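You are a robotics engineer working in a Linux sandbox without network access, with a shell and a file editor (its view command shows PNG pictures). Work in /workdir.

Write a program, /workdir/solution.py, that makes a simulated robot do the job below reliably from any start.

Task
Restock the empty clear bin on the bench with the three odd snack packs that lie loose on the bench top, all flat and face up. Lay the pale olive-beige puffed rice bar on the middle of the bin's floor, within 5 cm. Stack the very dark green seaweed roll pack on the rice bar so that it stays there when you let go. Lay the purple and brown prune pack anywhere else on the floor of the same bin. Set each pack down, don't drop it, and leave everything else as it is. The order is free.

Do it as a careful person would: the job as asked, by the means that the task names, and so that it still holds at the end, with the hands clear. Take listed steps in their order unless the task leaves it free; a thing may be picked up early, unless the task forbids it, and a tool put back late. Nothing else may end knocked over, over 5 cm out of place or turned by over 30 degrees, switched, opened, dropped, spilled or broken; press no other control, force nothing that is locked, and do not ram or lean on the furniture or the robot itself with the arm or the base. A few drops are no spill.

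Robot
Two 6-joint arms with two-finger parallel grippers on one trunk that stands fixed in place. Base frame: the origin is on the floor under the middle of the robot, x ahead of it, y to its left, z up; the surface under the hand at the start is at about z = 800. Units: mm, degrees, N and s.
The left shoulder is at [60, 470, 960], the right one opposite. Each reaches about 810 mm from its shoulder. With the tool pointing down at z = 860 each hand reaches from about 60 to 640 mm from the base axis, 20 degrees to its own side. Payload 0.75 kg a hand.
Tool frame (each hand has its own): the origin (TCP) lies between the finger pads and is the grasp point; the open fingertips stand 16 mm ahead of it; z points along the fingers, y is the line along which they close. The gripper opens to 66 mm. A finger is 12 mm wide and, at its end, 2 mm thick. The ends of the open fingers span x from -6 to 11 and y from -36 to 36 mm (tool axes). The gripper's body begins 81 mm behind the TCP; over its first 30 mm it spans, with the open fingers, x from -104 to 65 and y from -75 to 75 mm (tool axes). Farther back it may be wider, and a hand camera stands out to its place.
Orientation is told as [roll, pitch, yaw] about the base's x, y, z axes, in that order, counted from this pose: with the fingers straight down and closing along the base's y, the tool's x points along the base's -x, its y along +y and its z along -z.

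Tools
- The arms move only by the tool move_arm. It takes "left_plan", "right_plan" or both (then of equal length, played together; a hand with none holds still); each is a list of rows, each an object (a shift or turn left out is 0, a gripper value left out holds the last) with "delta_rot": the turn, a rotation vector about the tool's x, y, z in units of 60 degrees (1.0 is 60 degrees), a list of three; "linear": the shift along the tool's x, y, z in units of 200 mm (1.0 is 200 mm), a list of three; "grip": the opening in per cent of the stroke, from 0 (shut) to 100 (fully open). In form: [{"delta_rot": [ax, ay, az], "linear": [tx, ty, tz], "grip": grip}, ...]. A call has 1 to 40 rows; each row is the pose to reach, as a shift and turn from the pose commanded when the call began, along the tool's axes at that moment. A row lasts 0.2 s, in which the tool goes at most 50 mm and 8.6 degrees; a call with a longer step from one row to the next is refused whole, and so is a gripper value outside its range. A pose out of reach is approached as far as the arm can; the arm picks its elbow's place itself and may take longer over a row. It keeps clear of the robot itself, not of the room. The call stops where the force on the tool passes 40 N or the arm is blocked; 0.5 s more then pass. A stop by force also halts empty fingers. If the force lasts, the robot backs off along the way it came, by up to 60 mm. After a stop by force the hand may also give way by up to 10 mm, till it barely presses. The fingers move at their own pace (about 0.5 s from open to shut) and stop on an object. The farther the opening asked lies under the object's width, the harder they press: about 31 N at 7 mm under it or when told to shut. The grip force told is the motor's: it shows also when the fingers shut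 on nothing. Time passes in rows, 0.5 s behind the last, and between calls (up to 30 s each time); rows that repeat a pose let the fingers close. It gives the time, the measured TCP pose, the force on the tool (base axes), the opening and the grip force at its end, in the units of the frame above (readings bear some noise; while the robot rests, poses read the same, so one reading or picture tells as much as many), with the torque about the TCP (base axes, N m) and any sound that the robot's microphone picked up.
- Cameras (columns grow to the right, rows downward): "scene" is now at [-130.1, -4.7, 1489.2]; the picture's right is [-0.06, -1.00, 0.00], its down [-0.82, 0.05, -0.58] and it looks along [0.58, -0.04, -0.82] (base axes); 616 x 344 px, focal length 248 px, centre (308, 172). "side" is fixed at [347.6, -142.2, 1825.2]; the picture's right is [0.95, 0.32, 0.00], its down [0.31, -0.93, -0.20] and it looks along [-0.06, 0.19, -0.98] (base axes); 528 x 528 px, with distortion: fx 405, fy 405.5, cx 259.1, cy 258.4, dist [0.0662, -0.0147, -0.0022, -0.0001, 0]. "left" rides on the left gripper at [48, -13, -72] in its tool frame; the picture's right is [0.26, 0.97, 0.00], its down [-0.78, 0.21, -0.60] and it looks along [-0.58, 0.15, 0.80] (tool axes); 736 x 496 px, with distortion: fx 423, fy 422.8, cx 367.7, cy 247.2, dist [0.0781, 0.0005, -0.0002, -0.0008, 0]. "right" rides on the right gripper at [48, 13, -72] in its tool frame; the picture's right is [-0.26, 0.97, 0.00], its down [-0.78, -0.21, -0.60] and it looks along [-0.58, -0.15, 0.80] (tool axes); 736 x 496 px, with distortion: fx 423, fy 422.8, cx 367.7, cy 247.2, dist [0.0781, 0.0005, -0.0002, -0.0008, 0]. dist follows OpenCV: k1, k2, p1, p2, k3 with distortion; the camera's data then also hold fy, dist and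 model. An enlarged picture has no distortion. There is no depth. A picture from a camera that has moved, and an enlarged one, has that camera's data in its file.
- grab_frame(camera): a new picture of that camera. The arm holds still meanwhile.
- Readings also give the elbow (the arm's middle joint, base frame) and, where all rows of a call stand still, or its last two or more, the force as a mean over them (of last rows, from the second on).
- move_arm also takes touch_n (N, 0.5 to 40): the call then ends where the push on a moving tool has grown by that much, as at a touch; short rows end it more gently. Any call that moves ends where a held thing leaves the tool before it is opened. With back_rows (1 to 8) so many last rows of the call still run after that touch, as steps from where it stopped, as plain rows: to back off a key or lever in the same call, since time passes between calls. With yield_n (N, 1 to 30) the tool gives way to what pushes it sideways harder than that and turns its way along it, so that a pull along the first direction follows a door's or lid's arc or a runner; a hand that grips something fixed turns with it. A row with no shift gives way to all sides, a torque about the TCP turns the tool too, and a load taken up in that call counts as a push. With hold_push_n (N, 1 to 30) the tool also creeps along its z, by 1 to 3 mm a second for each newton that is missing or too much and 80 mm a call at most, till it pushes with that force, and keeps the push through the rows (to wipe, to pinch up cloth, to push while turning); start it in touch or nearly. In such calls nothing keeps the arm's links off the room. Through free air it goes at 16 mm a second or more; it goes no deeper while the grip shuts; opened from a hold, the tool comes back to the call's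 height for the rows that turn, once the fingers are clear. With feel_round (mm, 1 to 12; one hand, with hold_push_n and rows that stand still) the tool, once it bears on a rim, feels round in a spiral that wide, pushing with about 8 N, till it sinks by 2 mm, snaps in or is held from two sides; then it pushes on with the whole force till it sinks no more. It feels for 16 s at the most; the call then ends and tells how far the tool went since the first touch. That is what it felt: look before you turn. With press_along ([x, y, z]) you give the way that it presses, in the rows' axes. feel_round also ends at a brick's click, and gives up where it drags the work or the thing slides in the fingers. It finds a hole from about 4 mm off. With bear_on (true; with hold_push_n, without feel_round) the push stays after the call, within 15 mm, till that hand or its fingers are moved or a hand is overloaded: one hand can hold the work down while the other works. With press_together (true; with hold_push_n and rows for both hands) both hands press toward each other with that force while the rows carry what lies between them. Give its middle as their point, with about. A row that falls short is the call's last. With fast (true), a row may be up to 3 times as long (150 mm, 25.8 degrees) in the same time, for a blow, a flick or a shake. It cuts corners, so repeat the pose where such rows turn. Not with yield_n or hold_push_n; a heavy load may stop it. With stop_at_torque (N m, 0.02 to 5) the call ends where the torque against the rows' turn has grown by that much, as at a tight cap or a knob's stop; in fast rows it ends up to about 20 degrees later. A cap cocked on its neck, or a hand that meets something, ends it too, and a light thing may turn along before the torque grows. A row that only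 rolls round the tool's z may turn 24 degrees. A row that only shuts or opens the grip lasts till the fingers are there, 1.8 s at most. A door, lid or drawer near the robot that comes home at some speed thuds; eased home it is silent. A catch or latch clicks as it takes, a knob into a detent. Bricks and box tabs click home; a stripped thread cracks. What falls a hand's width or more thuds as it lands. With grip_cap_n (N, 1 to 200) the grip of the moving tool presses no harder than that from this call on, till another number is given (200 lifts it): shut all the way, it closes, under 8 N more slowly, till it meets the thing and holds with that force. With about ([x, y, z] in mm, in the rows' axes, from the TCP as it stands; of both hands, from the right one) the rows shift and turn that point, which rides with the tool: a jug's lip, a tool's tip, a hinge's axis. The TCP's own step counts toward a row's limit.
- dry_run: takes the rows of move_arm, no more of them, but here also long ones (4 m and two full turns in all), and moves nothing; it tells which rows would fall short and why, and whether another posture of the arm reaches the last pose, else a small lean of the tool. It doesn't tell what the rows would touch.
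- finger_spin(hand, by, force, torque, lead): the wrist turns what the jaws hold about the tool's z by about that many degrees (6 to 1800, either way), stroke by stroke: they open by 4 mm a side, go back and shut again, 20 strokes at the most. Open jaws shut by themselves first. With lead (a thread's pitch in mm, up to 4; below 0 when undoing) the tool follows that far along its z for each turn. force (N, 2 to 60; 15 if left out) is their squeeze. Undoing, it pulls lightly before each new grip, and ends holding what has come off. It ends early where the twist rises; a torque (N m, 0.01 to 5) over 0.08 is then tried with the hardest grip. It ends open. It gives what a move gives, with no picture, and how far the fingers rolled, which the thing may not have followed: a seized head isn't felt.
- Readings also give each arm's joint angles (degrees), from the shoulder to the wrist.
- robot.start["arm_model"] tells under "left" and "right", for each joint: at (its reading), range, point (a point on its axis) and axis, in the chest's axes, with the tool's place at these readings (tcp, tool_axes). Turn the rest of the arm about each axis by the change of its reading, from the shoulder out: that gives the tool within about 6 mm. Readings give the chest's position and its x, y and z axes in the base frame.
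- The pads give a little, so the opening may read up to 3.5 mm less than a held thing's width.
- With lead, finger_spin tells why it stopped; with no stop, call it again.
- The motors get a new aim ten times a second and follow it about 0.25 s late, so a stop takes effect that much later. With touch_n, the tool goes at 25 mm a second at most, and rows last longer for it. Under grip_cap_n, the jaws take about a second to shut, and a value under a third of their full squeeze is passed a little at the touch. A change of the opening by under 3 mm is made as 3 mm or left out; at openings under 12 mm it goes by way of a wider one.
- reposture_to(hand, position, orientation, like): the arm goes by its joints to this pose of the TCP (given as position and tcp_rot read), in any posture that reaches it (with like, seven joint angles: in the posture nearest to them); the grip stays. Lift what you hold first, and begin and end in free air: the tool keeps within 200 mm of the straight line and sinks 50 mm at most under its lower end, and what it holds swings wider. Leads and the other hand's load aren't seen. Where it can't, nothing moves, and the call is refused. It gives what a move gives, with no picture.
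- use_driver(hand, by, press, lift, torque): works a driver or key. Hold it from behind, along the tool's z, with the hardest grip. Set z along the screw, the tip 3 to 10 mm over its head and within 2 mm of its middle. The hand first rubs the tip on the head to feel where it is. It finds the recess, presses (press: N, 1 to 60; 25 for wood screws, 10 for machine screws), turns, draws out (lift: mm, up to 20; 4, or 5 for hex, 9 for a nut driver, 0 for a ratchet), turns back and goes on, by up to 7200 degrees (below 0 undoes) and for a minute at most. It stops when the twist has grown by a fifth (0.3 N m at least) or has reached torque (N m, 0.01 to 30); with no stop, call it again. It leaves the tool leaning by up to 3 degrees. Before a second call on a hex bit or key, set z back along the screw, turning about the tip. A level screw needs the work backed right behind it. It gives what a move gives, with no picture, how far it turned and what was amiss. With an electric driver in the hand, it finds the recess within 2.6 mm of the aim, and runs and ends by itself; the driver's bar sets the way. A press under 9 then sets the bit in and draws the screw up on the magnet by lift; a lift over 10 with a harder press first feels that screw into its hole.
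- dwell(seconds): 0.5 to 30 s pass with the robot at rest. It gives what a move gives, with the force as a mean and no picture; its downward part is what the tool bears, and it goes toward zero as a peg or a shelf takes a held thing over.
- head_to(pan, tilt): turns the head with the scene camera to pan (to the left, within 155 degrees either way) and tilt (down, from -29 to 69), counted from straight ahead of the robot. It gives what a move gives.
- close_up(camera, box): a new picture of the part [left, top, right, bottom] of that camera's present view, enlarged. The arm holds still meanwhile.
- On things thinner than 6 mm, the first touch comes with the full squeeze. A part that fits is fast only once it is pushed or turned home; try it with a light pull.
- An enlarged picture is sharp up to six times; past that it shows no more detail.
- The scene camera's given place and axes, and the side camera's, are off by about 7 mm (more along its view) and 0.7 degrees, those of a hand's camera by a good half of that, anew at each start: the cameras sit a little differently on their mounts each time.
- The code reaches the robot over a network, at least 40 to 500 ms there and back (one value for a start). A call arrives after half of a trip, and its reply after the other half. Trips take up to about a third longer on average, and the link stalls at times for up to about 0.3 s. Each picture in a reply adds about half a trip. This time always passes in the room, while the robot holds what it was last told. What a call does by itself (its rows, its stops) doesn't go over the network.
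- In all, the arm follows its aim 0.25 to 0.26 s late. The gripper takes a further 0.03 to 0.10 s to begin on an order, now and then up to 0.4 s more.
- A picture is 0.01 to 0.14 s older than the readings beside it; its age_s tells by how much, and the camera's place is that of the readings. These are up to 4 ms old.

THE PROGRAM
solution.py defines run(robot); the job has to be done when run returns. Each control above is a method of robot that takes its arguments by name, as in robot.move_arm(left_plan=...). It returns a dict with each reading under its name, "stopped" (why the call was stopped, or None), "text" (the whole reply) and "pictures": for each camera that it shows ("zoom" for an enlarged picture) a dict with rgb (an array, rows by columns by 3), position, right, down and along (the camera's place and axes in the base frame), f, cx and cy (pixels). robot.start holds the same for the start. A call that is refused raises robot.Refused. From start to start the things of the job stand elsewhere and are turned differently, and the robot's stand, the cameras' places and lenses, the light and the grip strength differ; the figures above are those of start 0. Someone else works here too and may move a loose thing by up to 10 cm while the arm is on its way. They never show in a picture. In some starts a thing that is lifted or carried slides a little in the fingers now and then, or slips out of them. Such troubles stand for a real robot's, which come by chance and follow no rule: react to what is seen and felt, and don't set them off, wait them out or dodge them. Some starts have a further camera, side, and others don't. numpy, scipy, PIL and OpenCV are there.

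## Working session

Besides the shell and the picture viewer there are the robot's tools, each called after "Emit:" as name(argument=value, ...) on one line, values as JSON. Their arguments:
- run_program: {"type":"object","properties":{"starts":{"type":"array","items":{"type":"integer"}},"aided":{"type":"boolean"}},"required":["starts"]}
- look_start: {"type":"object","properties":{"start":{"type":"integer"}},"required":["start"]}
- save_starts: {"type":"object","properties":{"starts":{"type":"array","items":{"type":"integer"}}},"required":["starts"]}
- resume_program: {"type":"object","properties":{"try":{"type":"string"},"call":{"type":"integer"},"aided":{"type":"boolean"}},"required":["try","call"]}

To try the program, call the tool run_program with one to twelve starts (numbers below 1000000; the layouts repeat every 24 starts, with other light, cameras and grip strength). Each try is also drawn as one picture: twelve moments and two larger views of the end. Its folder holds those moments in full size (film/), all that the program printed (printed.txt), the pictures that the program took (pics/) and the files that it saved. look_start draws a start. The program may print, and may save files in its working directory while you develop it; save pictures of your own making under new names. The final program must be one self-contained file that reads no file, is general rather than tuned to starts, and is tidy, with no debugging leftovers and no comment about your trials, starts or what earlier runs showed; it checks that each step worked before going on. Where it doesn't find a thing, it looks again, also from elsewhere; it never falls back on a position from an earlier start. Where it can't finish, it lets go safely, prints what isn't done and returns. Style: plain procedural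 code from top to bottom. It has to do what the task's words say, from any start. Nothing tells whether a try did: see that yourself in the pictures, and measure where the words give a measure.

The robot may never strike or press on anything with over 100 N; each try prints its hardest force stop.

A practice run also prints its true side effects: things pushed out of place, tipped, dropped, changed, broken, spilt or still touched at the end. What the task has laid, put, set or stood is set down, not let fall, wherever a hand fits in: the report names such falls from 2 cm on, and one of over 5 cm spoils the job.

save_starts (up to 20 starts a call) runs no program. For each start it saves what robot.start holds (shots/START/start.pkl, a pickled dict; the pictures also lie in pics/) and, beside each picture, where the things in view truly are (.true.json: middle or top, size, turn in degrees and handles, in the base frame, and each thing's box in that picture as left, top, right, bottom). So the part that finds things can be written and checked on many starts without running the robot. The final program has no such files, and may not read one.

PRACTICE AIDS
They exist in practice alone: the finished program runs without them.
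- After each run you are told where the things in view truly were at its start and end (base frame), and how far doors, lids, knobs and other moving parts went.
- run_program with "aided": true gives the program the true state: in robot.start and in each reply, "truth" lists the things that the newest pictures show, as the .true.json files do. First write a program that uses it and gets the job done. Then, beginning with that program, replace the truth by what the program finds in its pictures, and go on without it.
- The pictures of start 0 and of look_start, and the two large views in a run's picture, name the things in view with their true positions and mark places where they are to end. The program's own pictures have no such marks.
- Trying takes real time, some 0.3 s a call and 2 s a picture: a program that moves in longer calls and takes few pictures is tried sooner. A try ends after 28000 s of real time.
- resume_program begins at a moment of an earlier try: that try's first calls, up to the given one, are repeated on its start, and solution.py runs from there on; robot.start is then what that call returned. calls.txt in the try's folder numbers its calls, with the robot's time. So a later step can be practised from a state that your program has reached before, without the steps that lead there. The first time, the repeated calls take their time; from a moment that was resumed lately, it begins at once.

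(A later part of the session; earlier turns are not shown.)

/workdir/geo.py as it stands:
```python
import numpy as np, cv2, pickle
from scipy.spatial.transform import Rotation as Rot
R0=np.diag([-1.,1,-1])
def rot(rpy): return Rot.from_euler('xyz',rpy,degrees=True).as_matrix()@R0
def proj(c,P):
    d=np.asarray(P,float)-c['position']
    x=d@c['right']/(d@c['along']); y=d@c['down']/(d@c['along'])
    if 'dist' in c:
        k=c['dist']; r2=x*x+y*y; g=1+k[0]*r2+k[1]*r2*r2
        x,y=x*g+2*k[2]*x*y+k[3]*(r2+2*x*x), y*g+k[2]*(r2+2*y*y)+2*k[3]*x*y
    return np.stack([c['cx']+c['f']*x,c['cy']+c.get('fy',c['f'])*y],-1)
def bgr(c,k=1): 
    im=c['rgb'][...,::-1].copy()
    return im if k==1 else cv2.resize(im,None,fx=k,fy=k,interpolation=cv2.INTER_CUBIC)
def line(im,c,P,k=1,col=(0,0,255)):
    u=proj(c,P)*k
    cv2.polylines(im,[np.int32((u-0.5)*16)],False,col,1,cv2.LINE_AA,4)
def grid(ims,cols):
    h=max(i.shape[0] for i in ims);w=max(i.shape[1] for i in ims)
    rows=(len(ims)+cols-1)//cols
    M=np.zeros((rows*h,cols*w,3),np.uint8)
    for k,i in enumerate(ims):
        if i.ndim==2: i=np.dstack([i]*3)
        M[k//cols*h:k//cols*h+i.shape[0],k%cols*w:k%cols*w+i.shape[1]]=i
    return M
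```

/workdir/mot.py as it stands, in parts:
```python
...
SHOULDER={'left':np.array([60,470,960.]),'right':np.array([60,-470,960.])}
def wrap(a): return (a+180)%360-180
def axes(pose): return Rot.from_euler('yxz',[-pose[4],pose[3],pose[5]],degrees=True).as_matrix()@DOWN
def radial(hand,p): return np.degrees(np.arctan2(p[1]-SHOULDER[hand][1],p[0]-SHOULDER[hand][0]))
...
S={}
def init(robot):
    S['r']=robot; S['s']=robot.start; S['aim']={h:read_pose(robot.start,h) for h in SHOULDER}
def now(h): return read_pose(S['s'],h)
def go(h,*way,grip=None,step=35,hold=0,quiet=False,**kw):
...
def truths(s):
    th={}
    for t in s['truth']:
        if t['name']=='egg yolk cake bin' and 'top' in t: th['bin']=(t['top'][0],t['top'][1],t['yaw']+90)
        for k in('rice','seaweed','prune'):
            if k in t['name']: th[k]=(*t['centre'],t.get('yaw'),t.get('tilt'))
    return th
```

View /workdir/my/a.png

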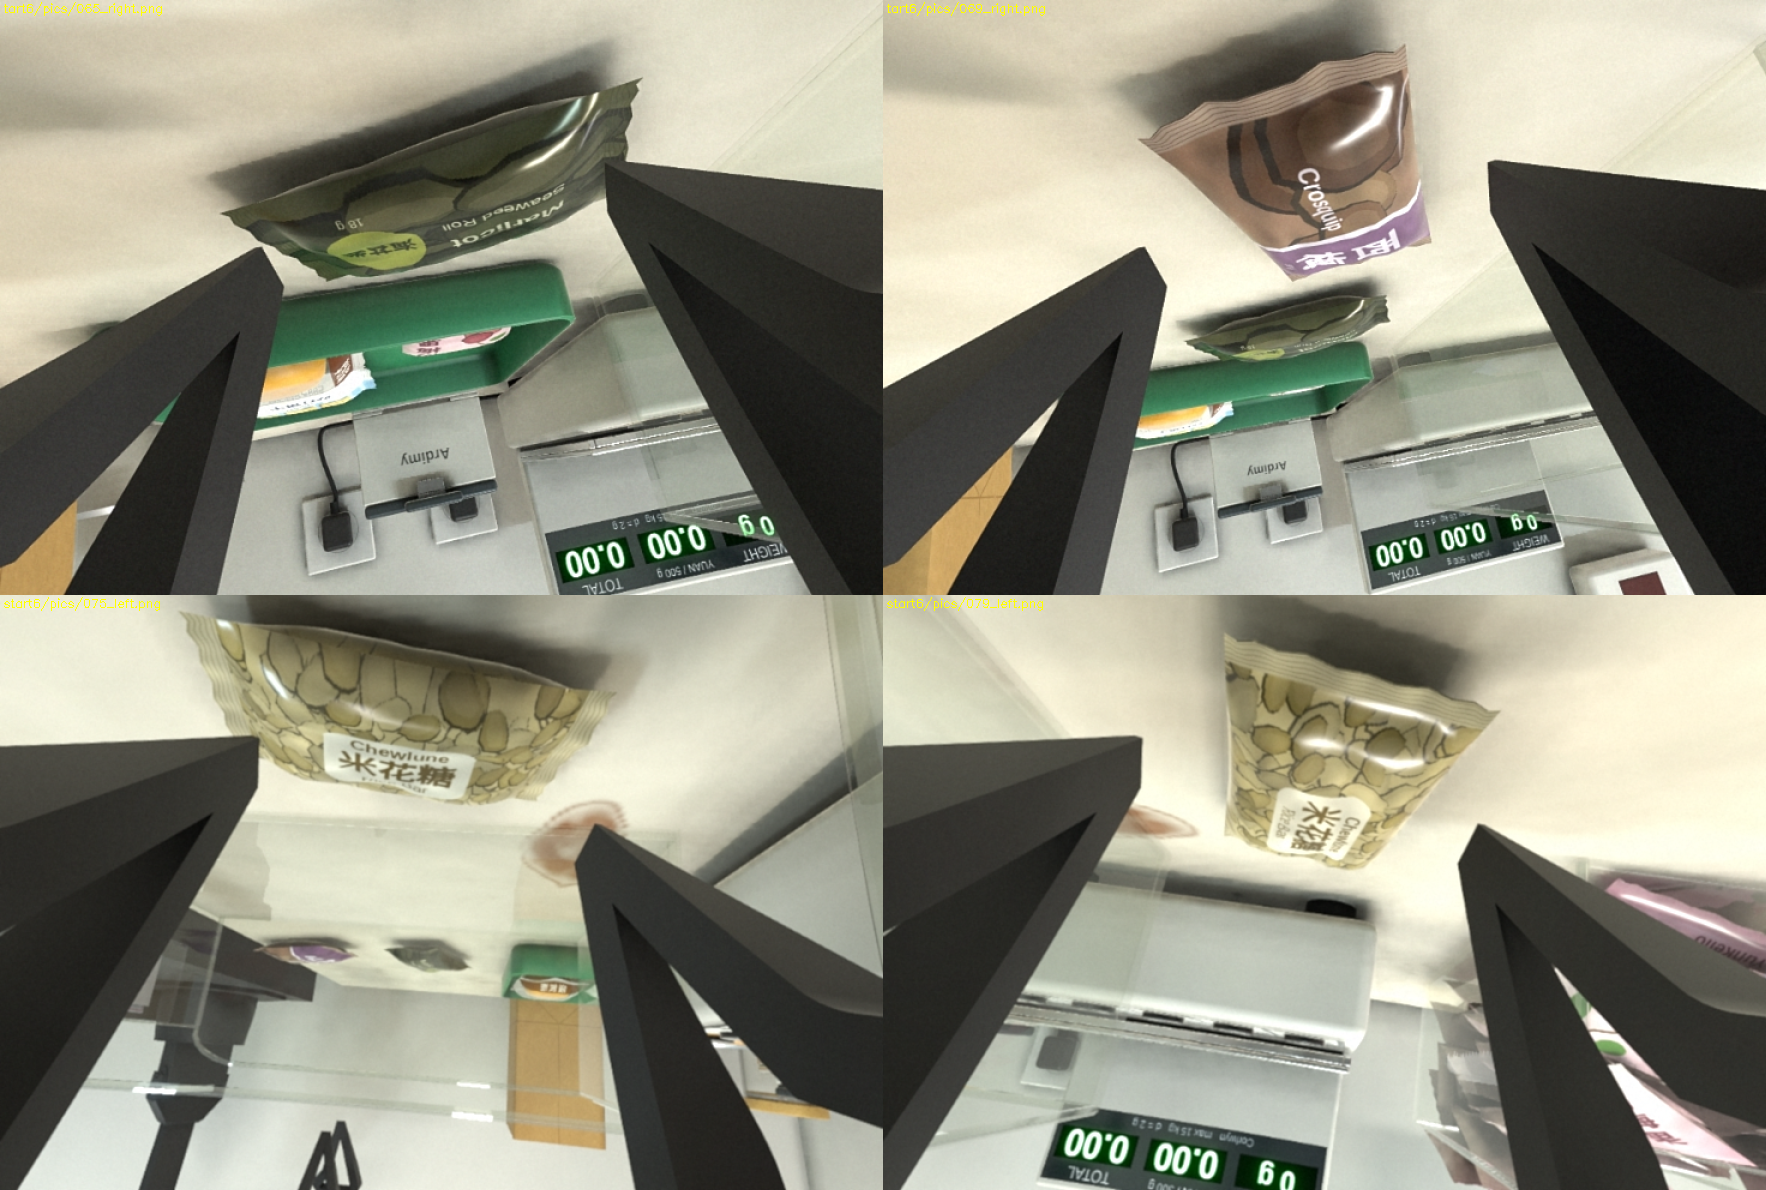

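```bash
cd /workdir; cat > t1.py <<'E'
from geo import *
log,pics,st=pickle.load(open('runs/004_start6/log.pkl','rb'))
c=[z['pictures']['zoom'] for t,z in pics if t=='grip'][0]
s=1900/1848
for x,y,z in[(205,632,800),(548,640,800),(133,517,895),(1000-924+750,540,800)]:
    u=np.array([(x*s+450)/3,y*s/3])
    d=c['along']+c['right']*(u[0]-c['cx'])/c['f']+c['down']*(u[1]-c['cy'])/c['f']
    print((c['position']+d*(z-3-c['position'][2])/d[2]-[7,-3.5,0]).round())
E
python3 t1.py
cat > log_tail.py <<'E'


class _Log:
    def __init__(self, robot):
        self._r = robot; self.start = robot.start; self.Refused = robot.Refused; self.log = [('start', {}, robot.start)]
    def __getattr__(self, name):
        f = getattr(self._r, name)
        def call(**kw):
            out = f(**kw); self.log.append((name, kw, out)); return out
        return call
_run = run
def run(robot):
    import pickle, zlib
    r = _Log(robot)
    try: _run(r)
    finally:
        for n, kw, out in r.log:
            for p in out.get('pictures', {}).values():
                if 'rgb' in p: p['png'] = cv2.imencode('.png', p.pop('rgb'))[1]
        pickle.dump(r.log, open('log.pkl', 'wb'))
E
cat >> geo.py <<'E'
def load(d):
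    log=pickle.load(open(d+'/log.pkl','rb'))
    for n,kw,out in log:
        for p in out.get('pictures',{}).values():
            if 'png' in p: p['rgb']=cv2.imdecode(p.pop('png'),1)
    return log
E
cat mot.py > solution.py; cat >> solution.py <<'E'
import itertools
def edges(P,step=12):
    return np.vstack([np.linspace(a,b,int(np.linalg.norm(np.subtract(a,b))/step)+2) for a,b in P])
def box(x,y,z):
    C=list(itertools.product(x,y,z)); return [(a,b) for a,b in itertools.combinations(C,2) if sum(u!=v for u,v in zip(a,b))==1]
def hull(side):
    E=[]
    for s in(1,-1):
        E+=[((-6,36*s,16),(-22,55*s,-45)),((11,36*s,16),(22,55*s,-45)),((-22,55*s,-45),(-20,56*s,-72)),((22,55*s,-45),(20,56*s,-72))]
    E+=box((-22,20),(-75,75),(-71,-98))+box((-35,25),(-25,25),(-72,-135))+box((45,65),(-13*side-10,-13*side+10),(-66,-92))+box((-104,-60),(-22,22),(-92,-145))+box((-35,35),(-35,35),(-135,-230))
    return edges(E)
def clear(P,b,H=125):
    q=(P-[b[0],b[1],800])@Rot.from_euler('z',b[2],degrees=True).as_matrix()
    a=abs(q[...,0])-162;c=abs(q[...,1])-110
    d=np.where((a>0)&(c>0),np.hypot(a,c),np.maximum(a,c)); dz=(q[...,2]-H)*2
    return np.where((d>0)&(dz>0),np.hypot(d,dz),np.maximum(d,dz)).min(-1)
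def fit(h,q):
    q=np.array(q,float);w=q[:3]-200*axes(q)[:,2]-SHOULDER[h]
    r=np.hypot(*w[:2]);m=np.sqrt(585**2-w[2]**2)
    if r>m:q[:2]-=w[:2]*(1-m/r)
    return q
def run(robot):
    init(robot); T=truths(robot.start); print(T)
    kx=[t['centre'][0] for t in robot.start['truth'] if 'print key' in t['name']]+[621]
    ky=[t['centre'][1] for t in robot.start['truth'] if 'print key' in t['name']]+[-61]
    rng=np.random.default_rng(int(T['rice'][0]))
    park={'left':[300,470,1070,0,0,0],'right':[280,-440,1090,0,0,0]}
    for h in park:
        q=now(h);q[2]=max(q[2],1030);go(h,fit(h,q),park[h],quiet=True)
    S['s']=robot.head_to(pan=0,tilt=54)
    cam=robot.grab_frame(camera='scene')['pictures']['scene']
    def zoom_on(P,k):
        c=cam; d=np.array(P)-c['position']; u=c['cx']+c['f']*(d@c['right'])/(d@c['along']); v=c['cy']+c['f']*(d@c['down'])/(d@c['along'])
        return robot.close_up(camera='scene',box=[u-308/k,v-172/k,u+308/k,v+172/k])
    zoom_on([400,220,830],2.2);zoom_on([400,-220,830],2.2);zoom_on([*T['bin'][:2],850],2.3)
    for name,h in(('rice','left'),('seaweed','right'),('prune','right')):
        x,y,z,a,_=T[name]
        zoom_on([x,y,z],6)
        H=hull(1 if h=='left' else -1);opts=[]
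        for lean in(0,15,30):
            for f in(0,180):
                for roll in(0,10,-10):
                    r=radial(h,[x,y]);yaw=r+wrap(a+f-r)
                    if abs(yaw-r)>130: continue
                    g=np.array([x,y,z+8,roll,lean,yaw]);R=axes(g)
                    way=[g-np.r_[R[:,2]*d,0,0,0] for d in(110,65,38)]
                    if any(np.abs(fit(h,q)-q).max()>0 for q in way) or np.hypot(*(way[0][:3]-200*R[:,2]-SHOULDER[h])[:2])<200: continue
                    c=min(min(clear(H@R.T+q[:3],T['bin']),clear(H@R.T+q[:3],(kx[0]+45,ky[0]+441,0)),clear(H@R.T+q[:3],(kx[0]+60,ky[0]-480,0),200)) for q in way)
                    opts.append((min(c,25)-abs(roll)/2+rng.random()*3,c,way))
        if not opts: continue
        _,c,way=max(opts,key=lambda o:o[0]); print(name,c,way[-1].round())
        if c<10: continue
        top=way[0].copy();top[2]=990;top=fit(h,top)
        go(h,top,quiet=True)
        for q in way:
            go(h,q-[0,0,6,0,0,0],quiet=True,step=20);S['s']=robot.dwell(seconds=0.5); robot.grab_frame(camera=h)
        go(h,way[0],top,quiet=True)
        if name!='seaweed': go(h,park[h],quiet=True)
E
cat log_tail.py >> solution.py
```

```text
[510. 509. 797.]
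[503. 293. 797.]
[511. 510. 892.]
[593. 125. 797.]
```

Emit:
run_program(starts=[19,3,8,13,20,23,7,2,10,14,18,22], aided=true)

```text
start 19: the program ran to its end; ended at 47 s after 45 calls; force stops 0; side effects: none; picture: runs/007_start19/film.png
truly, at the start (base frame, mm): puffed rice bar middle [399.0, 268.0, 814.0], turned 124.0 degrees; egg yolk cake bin top [377.0, 37.0, 804.0], turned -109.0 degrees; seaweed roll pack middle [338.0, -264.0, 811.0], turned -13.0 degrees; prune pack middle [258.0, -379.0, 811.0], turned -108.0 degrees; egg yolk cake bin middle [376.0, 37.0, 862.0], turned -109.0 degrees; egg cake key middle [621.0, 57.0, 880.0], slid to -0.0 (shut 0.0, open 2.0); ginger key middle [621.0, 99.0, 880.0], slid to -0.0 (shut 0.0, open 2.0); bayberry key middle [621.0, 15.0, 880.0], slid to -0.0 (shut 0.0, open 2.0); wafer key middle [621.0, 141.0, 880.0], slid to -0.0 (shut 0.0, open 2.0); cracker key middle [621.0, -27.0, 880.0], slid to -0.0 (shut 0.0, open 2.0); tare key middle [621.0, -69.0, 880.0], slid to -0.0 (shut 0.0, open 2.0); bayberry sachet middle [540.0, 288.0, 849.0], turned 173.0 degrees; print key middle [621.0, -111.0, 880.0], slid to -0.0 (shut 0.0, open 2.0); bayberry sachet middle [553.0, 283.0, 825.0], turned -91.0 degrees; bayberry sachet middle [602.0, 296.0, 888.0], turned 150.0 degrees; bayberry sachet middle [604.0, 283.0, 848.0], turned 100.0 degrees
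truly, at the end (base frame, mm): puffed rice bar middle [399.0, 268.0, 814.0], turned 124.0 degrees; egg yolk cake bin top [377.0, 37.0, 804.0], turned -109.0 degrees; seaweed roll pack middle [338.0, -264.0, 811.0], turned -13.0 degrees; prune pack middle [258.0, -379.0, 811.0], turned -108.0 degrees; bayberry sachet middle [567.0, 399.0, 880.0], turned 61.0 degrees; bayberry sachet middle [589.0, 416.0, 897.0], turned -92.0 degrees; bayberry sachet middle [563.0, 384.0, 846.0], turned -149.0 degrees; bayberry sachet middle [624.0, 400.0, 905.0], turned -74.0 degrees; bayberry sachet middle [540.0, 288.0, 849.0], turned 173.0 degrees; bayberry sachet middle [601.0, 401.0, 858.0], turned 82.0 degrees; bayberry sachet middle [569.0, 402.0, 813.0], turned 68.0 degrees; paper bag middle [590.0, -550.0, 890.0]; bayberry sachet middle [602.0, 296.0, 888.0], turned 150.0 degrees; bayberry sachet middle [657.0, 417.0, 905.0], turned 88.0 degrees; bayberry sachet middle [553.0, 283.0, 825.0], turned -91.0 degrees; egg cake pack middle [556.0, -338.0, 819.0], turned -93.0 degrees
truly, parts that move: egg cake key slides from 0 (shut) to 2 (open) mm: -0 at the start, -0 to -0 on the way, -0 at the end; ginger key slides from 0 (shut) to 2 (open) mm: -0 at the start, -0 to -0 on the way, -0 at the end; bayberry key slides from 0 (shut) to 2 (open) mm: -0 at the start, -0 to -0 on the way, -0 at the end; wafer key slides from 0 (shut) to 2 (open) mm: -0 at the start, -0 to -0 on the way, -0 at the end; cracker key slides from 0 (shut) to 2 (open) mm: -0 at the start, -0 to -0 on the way, -0 at the end; tare key slides from 0 (shut) to 2 (open) mm: -0 at the start, -0 to -0 on the way, -0 at the end; print key slides from 0 (shut) to 2 (open) mm: -0 at the start, -0 to -0 on the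 way, -0 at the end; top middle bench drawer slides from 0 (shut) to 400 (open) mm: 0 at the start, 0 to 0 on the way, 0 at the end
{'rice': (399.0, 268.0, 814.0, 124.0, 0), 'bin': (377.0, 37.0, -19.0), 'seaweed': (338.0, -264.0, 811.0, -13.0, 0), 'prune': (258.0, -379.0, 811.0, -108.0, 0)}
rice 32.794307838922954 [399. 268. 860.   0.   0. -56.]
seaweed 116.4143736733067 [ 319. -260.  852.    0.   30.  -13.]
prune 204.77793877246222 [ 258. -379.  857.    0.    0.   72.]

start 3: the program ran to its end; ended at 45 s after 45 calls; force stops 0; side effects: none; picture: runs/007_start3/film.png
truly, at the start (base frame, mm): puffed rice bar middle [312.0, 306.0, 814.0], turned -128.0 degrees; egg yolk cake bin top [359.0, 62.0, 804.0], turned 91.0 degrees; seaweed roll pack middle [402.0, -272.0, 811.0], turned -68.0 degrees; prune pack middle [303.0, -233.0, 811.0], turned -84.0 degrees; egg yolk cake bin middle [360.0, 62.0, 862.0], turned 91.0 degrees; bayberry key middle [621.0, 65.0, 880.0], slid to -0.0 (shut 0.0, open 2.0); egg cake key middle [621.0, 107.0, 880.0], slid to -0.0 (shut 0.0, open 2.0); cracker key middle [621.0, 23.0, 880.0], slid to -0.0 (shut 0.0, open 2.0); ginger key middle [621.0, 149.0, 880.0], slid to -0.0 (shut 0.0, open 2.0); tare key middle [621.0, -19.0, 880.0], slid to -0.0 (shut 0.0, open 2.0); wafer key middle [621.0, 191.0, 880.0], slid to -0.0 (shut 0.0, open 2.0); print key middle [621.0, -61.0, 880.0], slid to -0.0 (shut 0.0, open 2.0); bayberry sachet middle [565.0, -187.0, 812.0], turned -86.0 degrees; egg cake pack middle [556.0, -288.0, 819.0], turned -93.0 degrees; bayberry sachet middle [540.0, 338.0, 849.0], turned 173.0 degrees; bayberry sachet middle [553.0, 333.0, 825.0], turned -91.0 degrees
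truly, at the end (base frame, mm): puffed rice bar middle [350.0, 240.0, 814.0], turned -129.0 degrees; egg yolk cake bin top [359.0, 62.0, 804.0], turned 91.0 degrees; seaweed roll pack middle [402.0, -272.0, 811.0], turned -68.0 degrees; prune pack middle [303.0, -233.0, 811.0], turned -84.0 degrees; bayberry sachet middle [567.0, 449.0, 880.0], turned 61.0 degrees; bayberry sachet middle [589.0, 466.0, 897.0], turned -92.0 degrees; bayberry sachet middle [563.0, 434.0, 846.0], turned -149.0 degrees; bayberry sachet middle [540.0, 338.0, 849.0], turned 173.0 degrees; bayberry sachet middle [624.0, 450.0, 905.0], turned -74.0 degrees; bayberry sachet middle [601.0, 451.0, 858.0], turned 82.0 degrees; paper bag middle [590.0, -500.0, 890.0]; bayberry sachet middle [569.0, 452.0, 813.0], turned 68.0 degrees; bayberry sachet middle [602.0, 346.0, 888.0], turned 150.0 degrees; bayberry sachet middle [553.0, 333.0, 825.0], turned -91.0 degrees; bayberry sachet middle [657.0, 467.0, 905.0], turned 88.0 degrees; bayberry sachet middle [604.0, 333.0, 848.0], turned 100.0 degrees
truly, parts that move: bayberry key slides from 0 (shut) to 2 (open) mm: -0 at the start, -0 to -0 on the way, -0 at the end; egg cake key slides from 0 (shut) to 2 (open) mm: -0 at the start, -0 to -0 on the way, -0 at the end; cracker key slides from 0 (shut) to 2 (open) mm: -0 at the start, -0 to -0 on the way, -0 at the end; ginger key slides from 0 (shut) to 2 (open) mm: -0 at the start, -0 to -0 on the way, -0 at the end; tare key slides from 0 (shut) to 2 (open) mm: -0 at the start, -0 to -0 on the way, -0 at the end; wafer key slides from 0 (shut) to 2 (open) mm: -0 at the start, -0 to -0 on the way, -0 at the end; print key slides from 0 (shut) to 2 (open) mm: -0 at the start, -0 to -0 on the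 way, -0 at the end; top middle bench drawer slides from 0 (shut) to 400 (open) mm: 0 at the start, 0 to 0 on the way, 0 at the end
{'rice': (312.0, 306.0, 814.0, -128.0, 0), 'bin': (359.0, 62.0, 181.0), 'seaweed': (402.0, -272.0, 811.0, -68.0, 0), 'prune': (303.0, -233.0, 811.0, -84.0, 0)}
rice 46.80070388126314 [306. 298. 859.   0.  15.  52.]
seaweed 91.30911645955989 [ 402. -272.  857.    0.    0.  -68.]
prune 85.97194223926316 [ 302. -223.  856.    0.   15.  -84.]

start 8: the program ran to its end; ended at 49 s after 45 calls; force stops 0; side effects: none; picture: runs/007_start8/film.png
truly, at the start (base frame, mm): puffed rice bar middle [333.0, 173.0, 814.0], turned 165.0 degrees; egg yolk cake bin top [400.0, 0.0, 804.0], turned -90.0 degrees; seaweed roll pack middle [310.0, -184.0, 811.0], turned -65.0 degrees; prune pack middle [326.0, -314.0, 811.0], turned -177.0 degrees; egg yolk cake bin middle [398.0, 0.0, 862.0], turned -90.0 degrees; egg cake pack middle [556.0, -288.0, 819.0], turned -93.0 degrees; bayberry sachet middle [565.0, -187.0, 812.0], turned -86.0 degrees; egg cake key middle [621.0, 107.0, 880.0], slid to -0.0 (shut 0.0, open 2.0); bayberry key middle [621.0, 65.0, 880.0], slid to -0.0 (shut 0.0, open 2.0); returns tray middle [600.0, -245.0, 815.0], turned -90.0 degrees; ginger key middle [621.0, 149.0, 880.0], slid to -0.0 (shut 0.0, open 2.0); cracker key middle [621.0, 23.0, 880.0], slid to -0.0 (shut 0.0, open 2.0); wafer key middle [621.0, 191.0, 880.0], slid to -0.0 (shut 0.0, open 2.0); tare key middle [621.0, -19.0, 880.0], slid to -0.0 (shut 0.0, open 2.0); soda cracker pack middle [645.0, -290.0, 816.0], turned -88.0 degrees; paper bag middle [590.0, -500.0, 890.0]
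truly, at the end (base frame, mm): puffed rice bar middle [333.0, 173.0, 814.0], turned 165.0 degrees; egg yolk cake bin top [400.0, 0.0, 804.0], turned -90.0 degrees; seaweed roll pack middle [310.0, -184.0, 811.0], turned -65.0 degrees; prune pack middle [280.0, -351.0, 811.0], turned -177.0 degrees; bayberry sachet middle [567.0, 449.0, 880.0], turned 61.0 degrees; bayberry sachet middle [589.0, 466.0, 897.0], turned -92.0 degrees; bayberry sachet middle [563.0, 434.0, 846.0], turned -149.0 degrees; bayberry sachet middle [540.0, 338.0, 849.0], turned 173.0 degrees; bayberry sachet middle [624.0, 450.0, 905.0], turned -74.0 degrees; bayberry sachet middle [601.0, 451.0, 858.0], turned 82.0 degrees; bayberry sachet middle [570.0, 452.0, 813.0], turned 68.0 degrees; bayberry sachet middle [602.0, 345.0, 888.0], turned 150.0 degrees; bayberry sachet middle [553.0, 333.0, 825.0], turned -91.0 degrees; paper bag middle [590.0, -500.0, 890.0]; bayberry sachet middle [657.0, 467.0, 905.0], turned 88.0 degrees; bayberry sachet middle [610.0, 452.0, 824.0], turned -93.0 degrees
truly, parts that move: egg cake key slides from 0 (shut) to 2 (open) mm: -0 at the start, -0 to -0 on the way, -0 at the end; bayberry key slides from 0 (shut) to 2 (open) mm: -0 at the start, -0 to -0 on the way, -0 at the end; ginger key slides from 0 (shut) to 2 (open) mm: -0 at the start, -0 to -0 on the way, -0 at the end; cracker key slides from 0 (shut) to 2 (open) mm: -0 at the start, -0 to -0 on the way, -0 at the end; wafer key slides from 0 (shut) to 2 (open) mm: -0 at the start, -0 to -0 on the way, -0 at the end; tare key slides from 0 (shut) to 2 (open) mm: -0 at the start, -0 to -0 on the way, -0 at the end; print key slides from 0 (shut) to 2 (open) mm: -0 at the start, -0 to -0 on the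 way, -0 at the end; top middle bench drawer slides from 0 (shut) to 400 (open) mm: 0 at the start, 0 to 0 on the way, 0 at the end
{'rice': (333.0, 173.0, 814.0, 165.0, 0), 'bin': (400.0, 0.0, 0.0), 'seaweed': (310.0, -184.0, 811.0, -65.0, 0), 'prune': (326.0, -314.0, 811.0, -177.0, 0)}
rice 25.143516679248705 [325. 182. 858. -10.  15. -15.]
seaweed 64.04581483140961 [ 318. -201.  852.    0.   30.  115.]
prune 129.84963048024198 [ 316. -315.  856.    0.   15.    3.]

start 13: the program ran to its end; ended at 48 s after 45 calls; force stops 0; side effects: none; picture: runs/007_start13/film.png
truly, at the start (base frame, mm): puffed rice bar middle [512.0, 241.0, 814.0], turned 7.0 degrees; egg yolk cake bin top [419.0, 68.0, 804.0], turned 85.0 degrees; seaweed roll pack middle [480.0, -207.0, 811.0], turned -73.0 degrees; prune pack middle [348.0, -184.0, 811.0], turned -136.0 degrees; egg yolk cake bin middle [420.0, 68.0, 862.0], turned 85.0 degrees; egg cake key middle [671.0, 157.0, 880.0], slid to -0.0 (shut 0.0, open 2.0); ginger key middle [671.0, 199.0, 880.0], slid to -0.0 (shut 0.0, open 2.0); bayberry key middle [671.0, 115.0, 880.0], slid to -0.0 (shut 0.0, open 2.0); wafer key middle [671.0, 241.0, 880.0], slid to -0.0 (shut 0.0, open 2.0); cracker key middle [671.0, 73.0, 880.0], slid to -0.0 (shut 0.0, open 2.0); bayberry sachet middle [590.0, 388.0, 849.0], turned 173.0 degrees; tare key middle [671.0, 31.0, 880.0], slid to -0.0 (shut 0.0, open 2.0); bayberry sachet middle [603.0, 383.0, 825.0], turned -91.0 degrees; bayberry sachet middle [615.0, -137.0, 812.0], turned -86.0 degrees; print key middle [671.0, -11.0, 880.0], slid to -0.0 (shut 0.0, open 2.0); egg cake pack middle [606.0, -238.0, 819.0], turned -93.0 degrees
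truly, at the end (base frame, mm): puffed rice bar middle [512.0, 241.0, 814.0], turned 7.0 degrees; egg yolk cake bin top [419.0, 68.0, 804.0], turned 85.0 degrees; seaweed roll pack middle [480.0, -207.0, 811.0], turned -73.0 degrees; prune pack middle [348.0, -184.0, 811.0], turned -136.0 degrees; bayberry sachet middle [617.0, 499.0, 880.0], turned 61.0 degrees; bayberry sachet middle [590.0, 388.0, 849.0], turned 173.0 degrees; bayberry sachet middle [639.0, 516.0, 897.0], turned -92.0 degrees; bayberry sachet middle [613.0, 484.0, 846.0], turned -149.0 degrees; bayberry sachet middle [603.0, 383.0, 825.0], turned -91.0 degrees; bayberry sachet middle [652.0, 396.0, 888.0], turned 150.0 degrees; bayberry sachet middle [674.0, 500.0, 905.0], turned -74.0 degrees; bayberry sachet middle [651.0, 501.0, 858.0], turned 82.0 degrees; bayberry sachet middle [619.0, 502.0, 813.0], turned 68.0 degrees; paper bag middle [640.0, -450.0, 890.0]; bayberry sachet middle [654.0, 383.0, 848.0], turned 100.0 degrees; bayberry sachet middle [636.0, 401.0, 814.0], turned -144.0 degrees
truly, parts that move: egg cake key slides from 0 (shut) to 2 (open) mm: -0 at the start, -0 to -0 on the way, -0 at the end; ginger key slides from 0 (shut) to 2 (open) mm: -0 at the start, -0 to -0 on the way, -0 at the end; bayberry key slides from 0 (shut) to 2 (open) mm: -0 at the start, -0 to -0 on the way, -0 at the end; wafer key slides from 0 (shut) to 2 (open) mm: -0 at the start, -0 to -0 on the way, -0 at the end; cracker key slides from 0 (shut) to 2 (open) mm: -0 at the start, -0 to -0 on the way, -0 at the end; tare key slides from 0 (shut) to 2 (open) mm: -0 at the start, -0 to -0 on the way, -0 at the end; print key slides from 0 (shut) to 2 (open) mm: -0 at the start, -0 to -0 on the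 way, -0 at the end
{'rice': (512.0, 241.0, 814.0, 7.0, 0), 'bin': (419.0, 68.0, 175.0), 'seaweed': (480.0, -207.0, 811.0, -73.0, 0), 'prune': (348.0, -184.0, 811.0, -136.0, 0)}
rice 26.990150417408273 [511. 248. 859. -10.   0.   7.]
seaweed 60.82626014274746 [ 477. -198.  856.    0.   15.  -73.]
prune 103.75729825723978 [ 341. -191.  856.    0.   15.   44.]

start 20: the program ran to its end; ended at 64 s after 45 calls; force stops 0; side effects: none; picture: runs/007_start20/film.png
truly, at the start (base frame, mm): puffed rice bar middle [316.0, 235.0, 814.0], turned 82.0 degrees; egg yolk cake bin top [450.0, -50.0, 804.0], turned -90.0 degrees; seaweed roll pack middle [464.0, -306.0, 811.0], turned -46.0 degrees; prune pack middle [327.0, -220.0, 811.0], turned -23.0 degrees; egg yolk cake bin middle [448.0, -50.0, 862.0], turned -90.0 degrees; egg cake key middle [671.0, 57.0, 880.0], slid to -0.0 (shut 0.0, open 2.0); ginger key middle [671.0, 99.0, 880.0], slid to -0.0 (shut 0.0, open 2.0); bayberry key middle [671.0, 15.0, 880.0], slid to -0.0 (shut 0.0, open 2.0); wafer key middle [671.0, 141.0, 880.0], slid to -0.0 (shut 0.0, open 2.0); bayberry sachet middle [590.0, 288.0, 849.0], turned 173.0 degrees; cracker key middle [671.0, -27.0, 880.0], slid to -0.0 (shut 0.0, open 2.0); bayberry sachet middle [603.0, 283.0, 825.0], turned -91.0 degrees; tare key middle [671.0, -69.0, 880.0], slid to -0.0 (shut 0.0, open 2.0); print key middle [671.0, -111.0, 880.0], slid to -0.0 (shut 0.0, open 2.0); bayberry sachet middle [652.0, 295.0, 888.0], turned 150.0 degrees; bayberry sachet middle [654.0, 283.0, 848.0], turned 100.0 degrees
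truly, at the end (base frame, mm): puffed rice bar middle [340.0, 297.0, 814.0], turned 82.0 degrees; egg yolk cake bin top [450.0, -50.0, 804.0], turned -90.0 degrees; seaweed roll pack middle [464.0, -306.0, 811.0], turned -46.0 degrees; prune pack middle [327.0, -220.0, 811.0], turned -23.0 degrees; bayberry sachet middle [617.0, 399.0, 880.0], turned 61.0 degrees; bayberry sachet middle [639.0, 416.0, 897.0], turned -92.0 degrees; bayberry sachet middle [613.0, 384.0, 846.0], turned -149.0 degrees; bayberry sachet middle [590.0, 288.0, 849.0], turned 173.0 degrees; bayberry sachet middle [674.0, 400.0, 905.0], turned -74.0 degrees; paper bag middle [640.0, -550.0, 890.0]; bayberry sachet middle [603.0, 283.0, 825.0], turned -91.0 degrees; bayberry sachet middle [652.0, 295.0, 888.0], turned 150.0 degrees; egg cake pack middle [606.0, -338.0, 819.0], turned -93.0 degrees; bayberry sachet middle [707.0, 417.0, 905.0], turned 88.0 degrees
truly, parts that move: egg cake key slides from 0 (shut) to 2 (open) mm: -0 at the start, -0 to -0 on the way, -0 at the end; ginger key slides from 0 (shut) to 2 (open) mm: -0 at the start, -0 to -0 on the way, -0 at the end; bayberry key slides from 0 (shut) to 2 (open) mm: -0 at the start, -0 to -0 on the way, -0 at the end; wafer key slides from 0 (shut) to 2 (open) mm: -0 at the start, -0 to -0 on the way, -0 at the end; cracker key slides from 0 (shut) to 2 (open) mm: -0 at the start, -0 to -0 on the way, -0 at the end; tare key slides from 0 (shut) to 2 (open) mm: -0 at the start, -0 to -0 on the way, -0 at the end; print key slides from 0 (shut) to 2 (open) mm: -0 at the start, -0 to -0 on the way, -0 at the end; top middle bench drawer slides from 0 (shut) to 400 (open) mm: 0 at the start, 0 to 0 on the way, 0 at the end
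{'rice': (316.0, 235.0, 814.0, 82.0, 0), 'bin': (450.0, -50.0, 0.0), 'seaweed': (464.0, -306.0, 811.0, -46.0, 0), 'prune': (327.0, -220.0, 811.0, -23.0, 0)}
rice 107.4502090944507 [316. 235. 860.   0.   0.  82.]
seaweed 86.86667687291613 [ 471. -313.  856.    0.   15.  134.]
prune 27.81966368093947 [ 342. -233.  851.  -10.   30.  157.]

start 23: the program ran to its end; ended at 57 s after 45 calls; force stops 0; side effects: none; picture: runs/007_start23/film.png
truly, at the start (base frame, mm): puffed rice bar middle [293.0, 360.0, 814.0], turned 70.0 degrees; egg yolk cake bin top [394.0, 114.0, 804.0], turned -93.0 degrees; seaweed roll pack middle [432.0, -130.0, 811.0], turned 37.0 degrees; prune pack middle [277.0, -291.0, 811.0], turned 114.0 degrees; egg yolk cake bin middle [393.0, 114.0, 862.0], turned -93.0 degrees; bayberry sachet middle [565.0, -137.0, 812.0], turned -86.0 degrees; egg cake pack middle [556.0, -238.0, 819.0], turned -93.0 degrees; print key middle [621.0, -11.0, 880.0], slid to -0.0 (shut 0.0, open 2.0); returns tray middle [600.0, -195.0, 815.0], turned -90.0 degrees; tare key middle [621.0, 31.0, 880.0], slid to -0.0 (shut 0.0, open 2.0); cracker key middle [621.0, 73.0, 880.0], slid to -0.0 (shut 0.0, open 2.0); egg cake key middle [621.0, 157.0, 880.0], slid to -0.0 (shut 0.0, open 2.0); ginger key middle [621.0, 199.0, 880.0], slid to -0.0 (shut 0.0, open 2.0); bayberry key middle [621.0, 115.0, 880.0], slid to -0.0 (shut 0.0, open 2.0); wafer key middle [621.0, 241.0, 880.0], slid to -0.0 (shut 0.0, open 2.0); soda cracker pack middle [645.0, -240.0, 816.0], turned -88.0 degrees
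truly, at the end (base frame, mm): puffed rice bar middle [352.0, 315.0, 814.0], turned 70.0 degrees; egg yolk cake bin top [394.0, 114.0, 804.0], turned -93.0 degrees; seaweed roll pack middle [432.0, -130.0, 811.0], turned 37.0 degrees; prune pack middle [277.0, -291.0, 811.0], turned 114.0 degrees; bayberry sachet middle [567.0, 499.0, 880.0], turned 61.0 degrees; bayberry sachet middle [540.0, 388.0, 849.0], turned 173.0 degrees; bayberry sachet middle [589.0, 516.0, 897.0], turned -92.0 degrees; bayberry sachet middle [563.0, 484.0, 846.0], turned -149.0 degrees; bayberry sachet middle [602.0, 396.0, 888.0], turned 150.0 degrees; bayberry sachet middle [553.0, 383.0, 825.0], turned -91.0 degrees; bayberry sachet middle [624.0, 500.0, 905.0], turned -74.0 degrees; paper bag middle [590.0, -450.0, 890.0]; bayberry sachet middle [601.0, 501.0, 858.0], turned 82.0 degrees; bayberry sachet middle [569.0, 502.0, 813.0], turned 68.0 degrees; bayberry sachet middle [604.0, 383.0, 848.0], turned 100.0 degrees; bayberry sachet middle [644.0, 388.0, 909.0], turned -176.0 degrees
truly, parts that move: print key slides from 0 (shut) to 2 (open) mm: -0 at the start, -0 to -0 on the way, -0 at the end; tare key slides from 0 (shut) to 2 (open) mm: -0 at the start, -0 to -0 on the way, -0 at the end; cracker key slides from 0 (shut) to 2 (open) mm: -0 at the start, -0 to -0 on the way, -0 at the end; egg cake key slides from 0 (shut) to 2 (open) mm: -0 at the start, -0 to -0 on the way, -0 at the end; ginger key slides from 0 (shut) to 2 (open) mm: -0 at the start, -0 to -0 on the way, -0 at the end; bayberry key slides from 0 (shut) to 2 (open) mm: -0 at the start, -0 to -0 on the way, -0 at the end; wafer key slides from 0 (shut) to 2 (open) mm: -0 at the start, -0 to -0 on the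 way, -0 at the end; top middle bench drawer slides from 0 (shut) to 400 (open) mm: 0 at the start, 0 to 0 on the way, 0 at the end
{'rice': (293.0, 360.0, 814.0, 70.0, 0), 'bin': (394.0, 114.0, -3.0), 'seaweed': (432.0, -130.0, 811.0, 37.0, 0), 'prune': (277.0, -291.0, 811.0, 114.0, 0)}
rice 61.525091277738774 [293. 360. 860.   0.   0.  70.]
seaweed 60.381025935076416 [ 432. -130.  857.    0.    0.   37.]
prune 179.64458923293176 [ 277. -291.  857.    0.    0.  -66.]

start 7: the program ran to its end; ended at 45 s after 45 calls; force stops 0; side effects: none; picture: runs/007_start7/film.png
truly, at the start (base frame, mm): puffed rice bar middle [317.0, 325.0, 814.0], turned -27.0 degrees; egg yolk cake bin top [413.0, 115.0, 804.0], turned -77.0 degrees; seaweed roll pack middle [362.0, -144.0, 811.0], turned 129.0 degrees; prune pack middle [373.0, -266.0, 811.0], turned 14.0 degrees; egg yolk cake bin middle [412.0, 115.0, 862.0], turned -77.0 degrees; bayberry key middle [671.0, 115.0, 880.0], slid to -0.0 (shut 0.0, open 2.0); egg cake key middle [671.0, 157.0, 880.0], slid to -0.0 (shut 0.0, open 2.0); cracker key middle [671.0, 73.0, 880.0], slid to -0.0 (shut 0.0, open 2.0); ginger key middle [671.0, 199.0, 880.0], slid to -0.0 (shut 0.0, open 2.0); tare key middle [671.0, 31.0, 880.0], slid to -0.0 (shut 0.0, open 2.0); wafer key middle [671.0, 241.0, 880.0], slid to -0.0 (shut 0.0, open 2.0); print key middle [671.0, -11.0, 880.0], slid to -0.0 (shut 0.0, open 2.0); bayberry sachet middle [590.0, 388.0, 849.0], turned 173.0 degrees; bayberry sachet middle [603.0, 383.0, 825.0], turned -91.0 degrees; bayberry sachet middle [652.0, 396.0, 888.0], turned 150.0 degrees; bayberry sachet middle [654.0, 383.0, 848.0], turned 100.0 degrees
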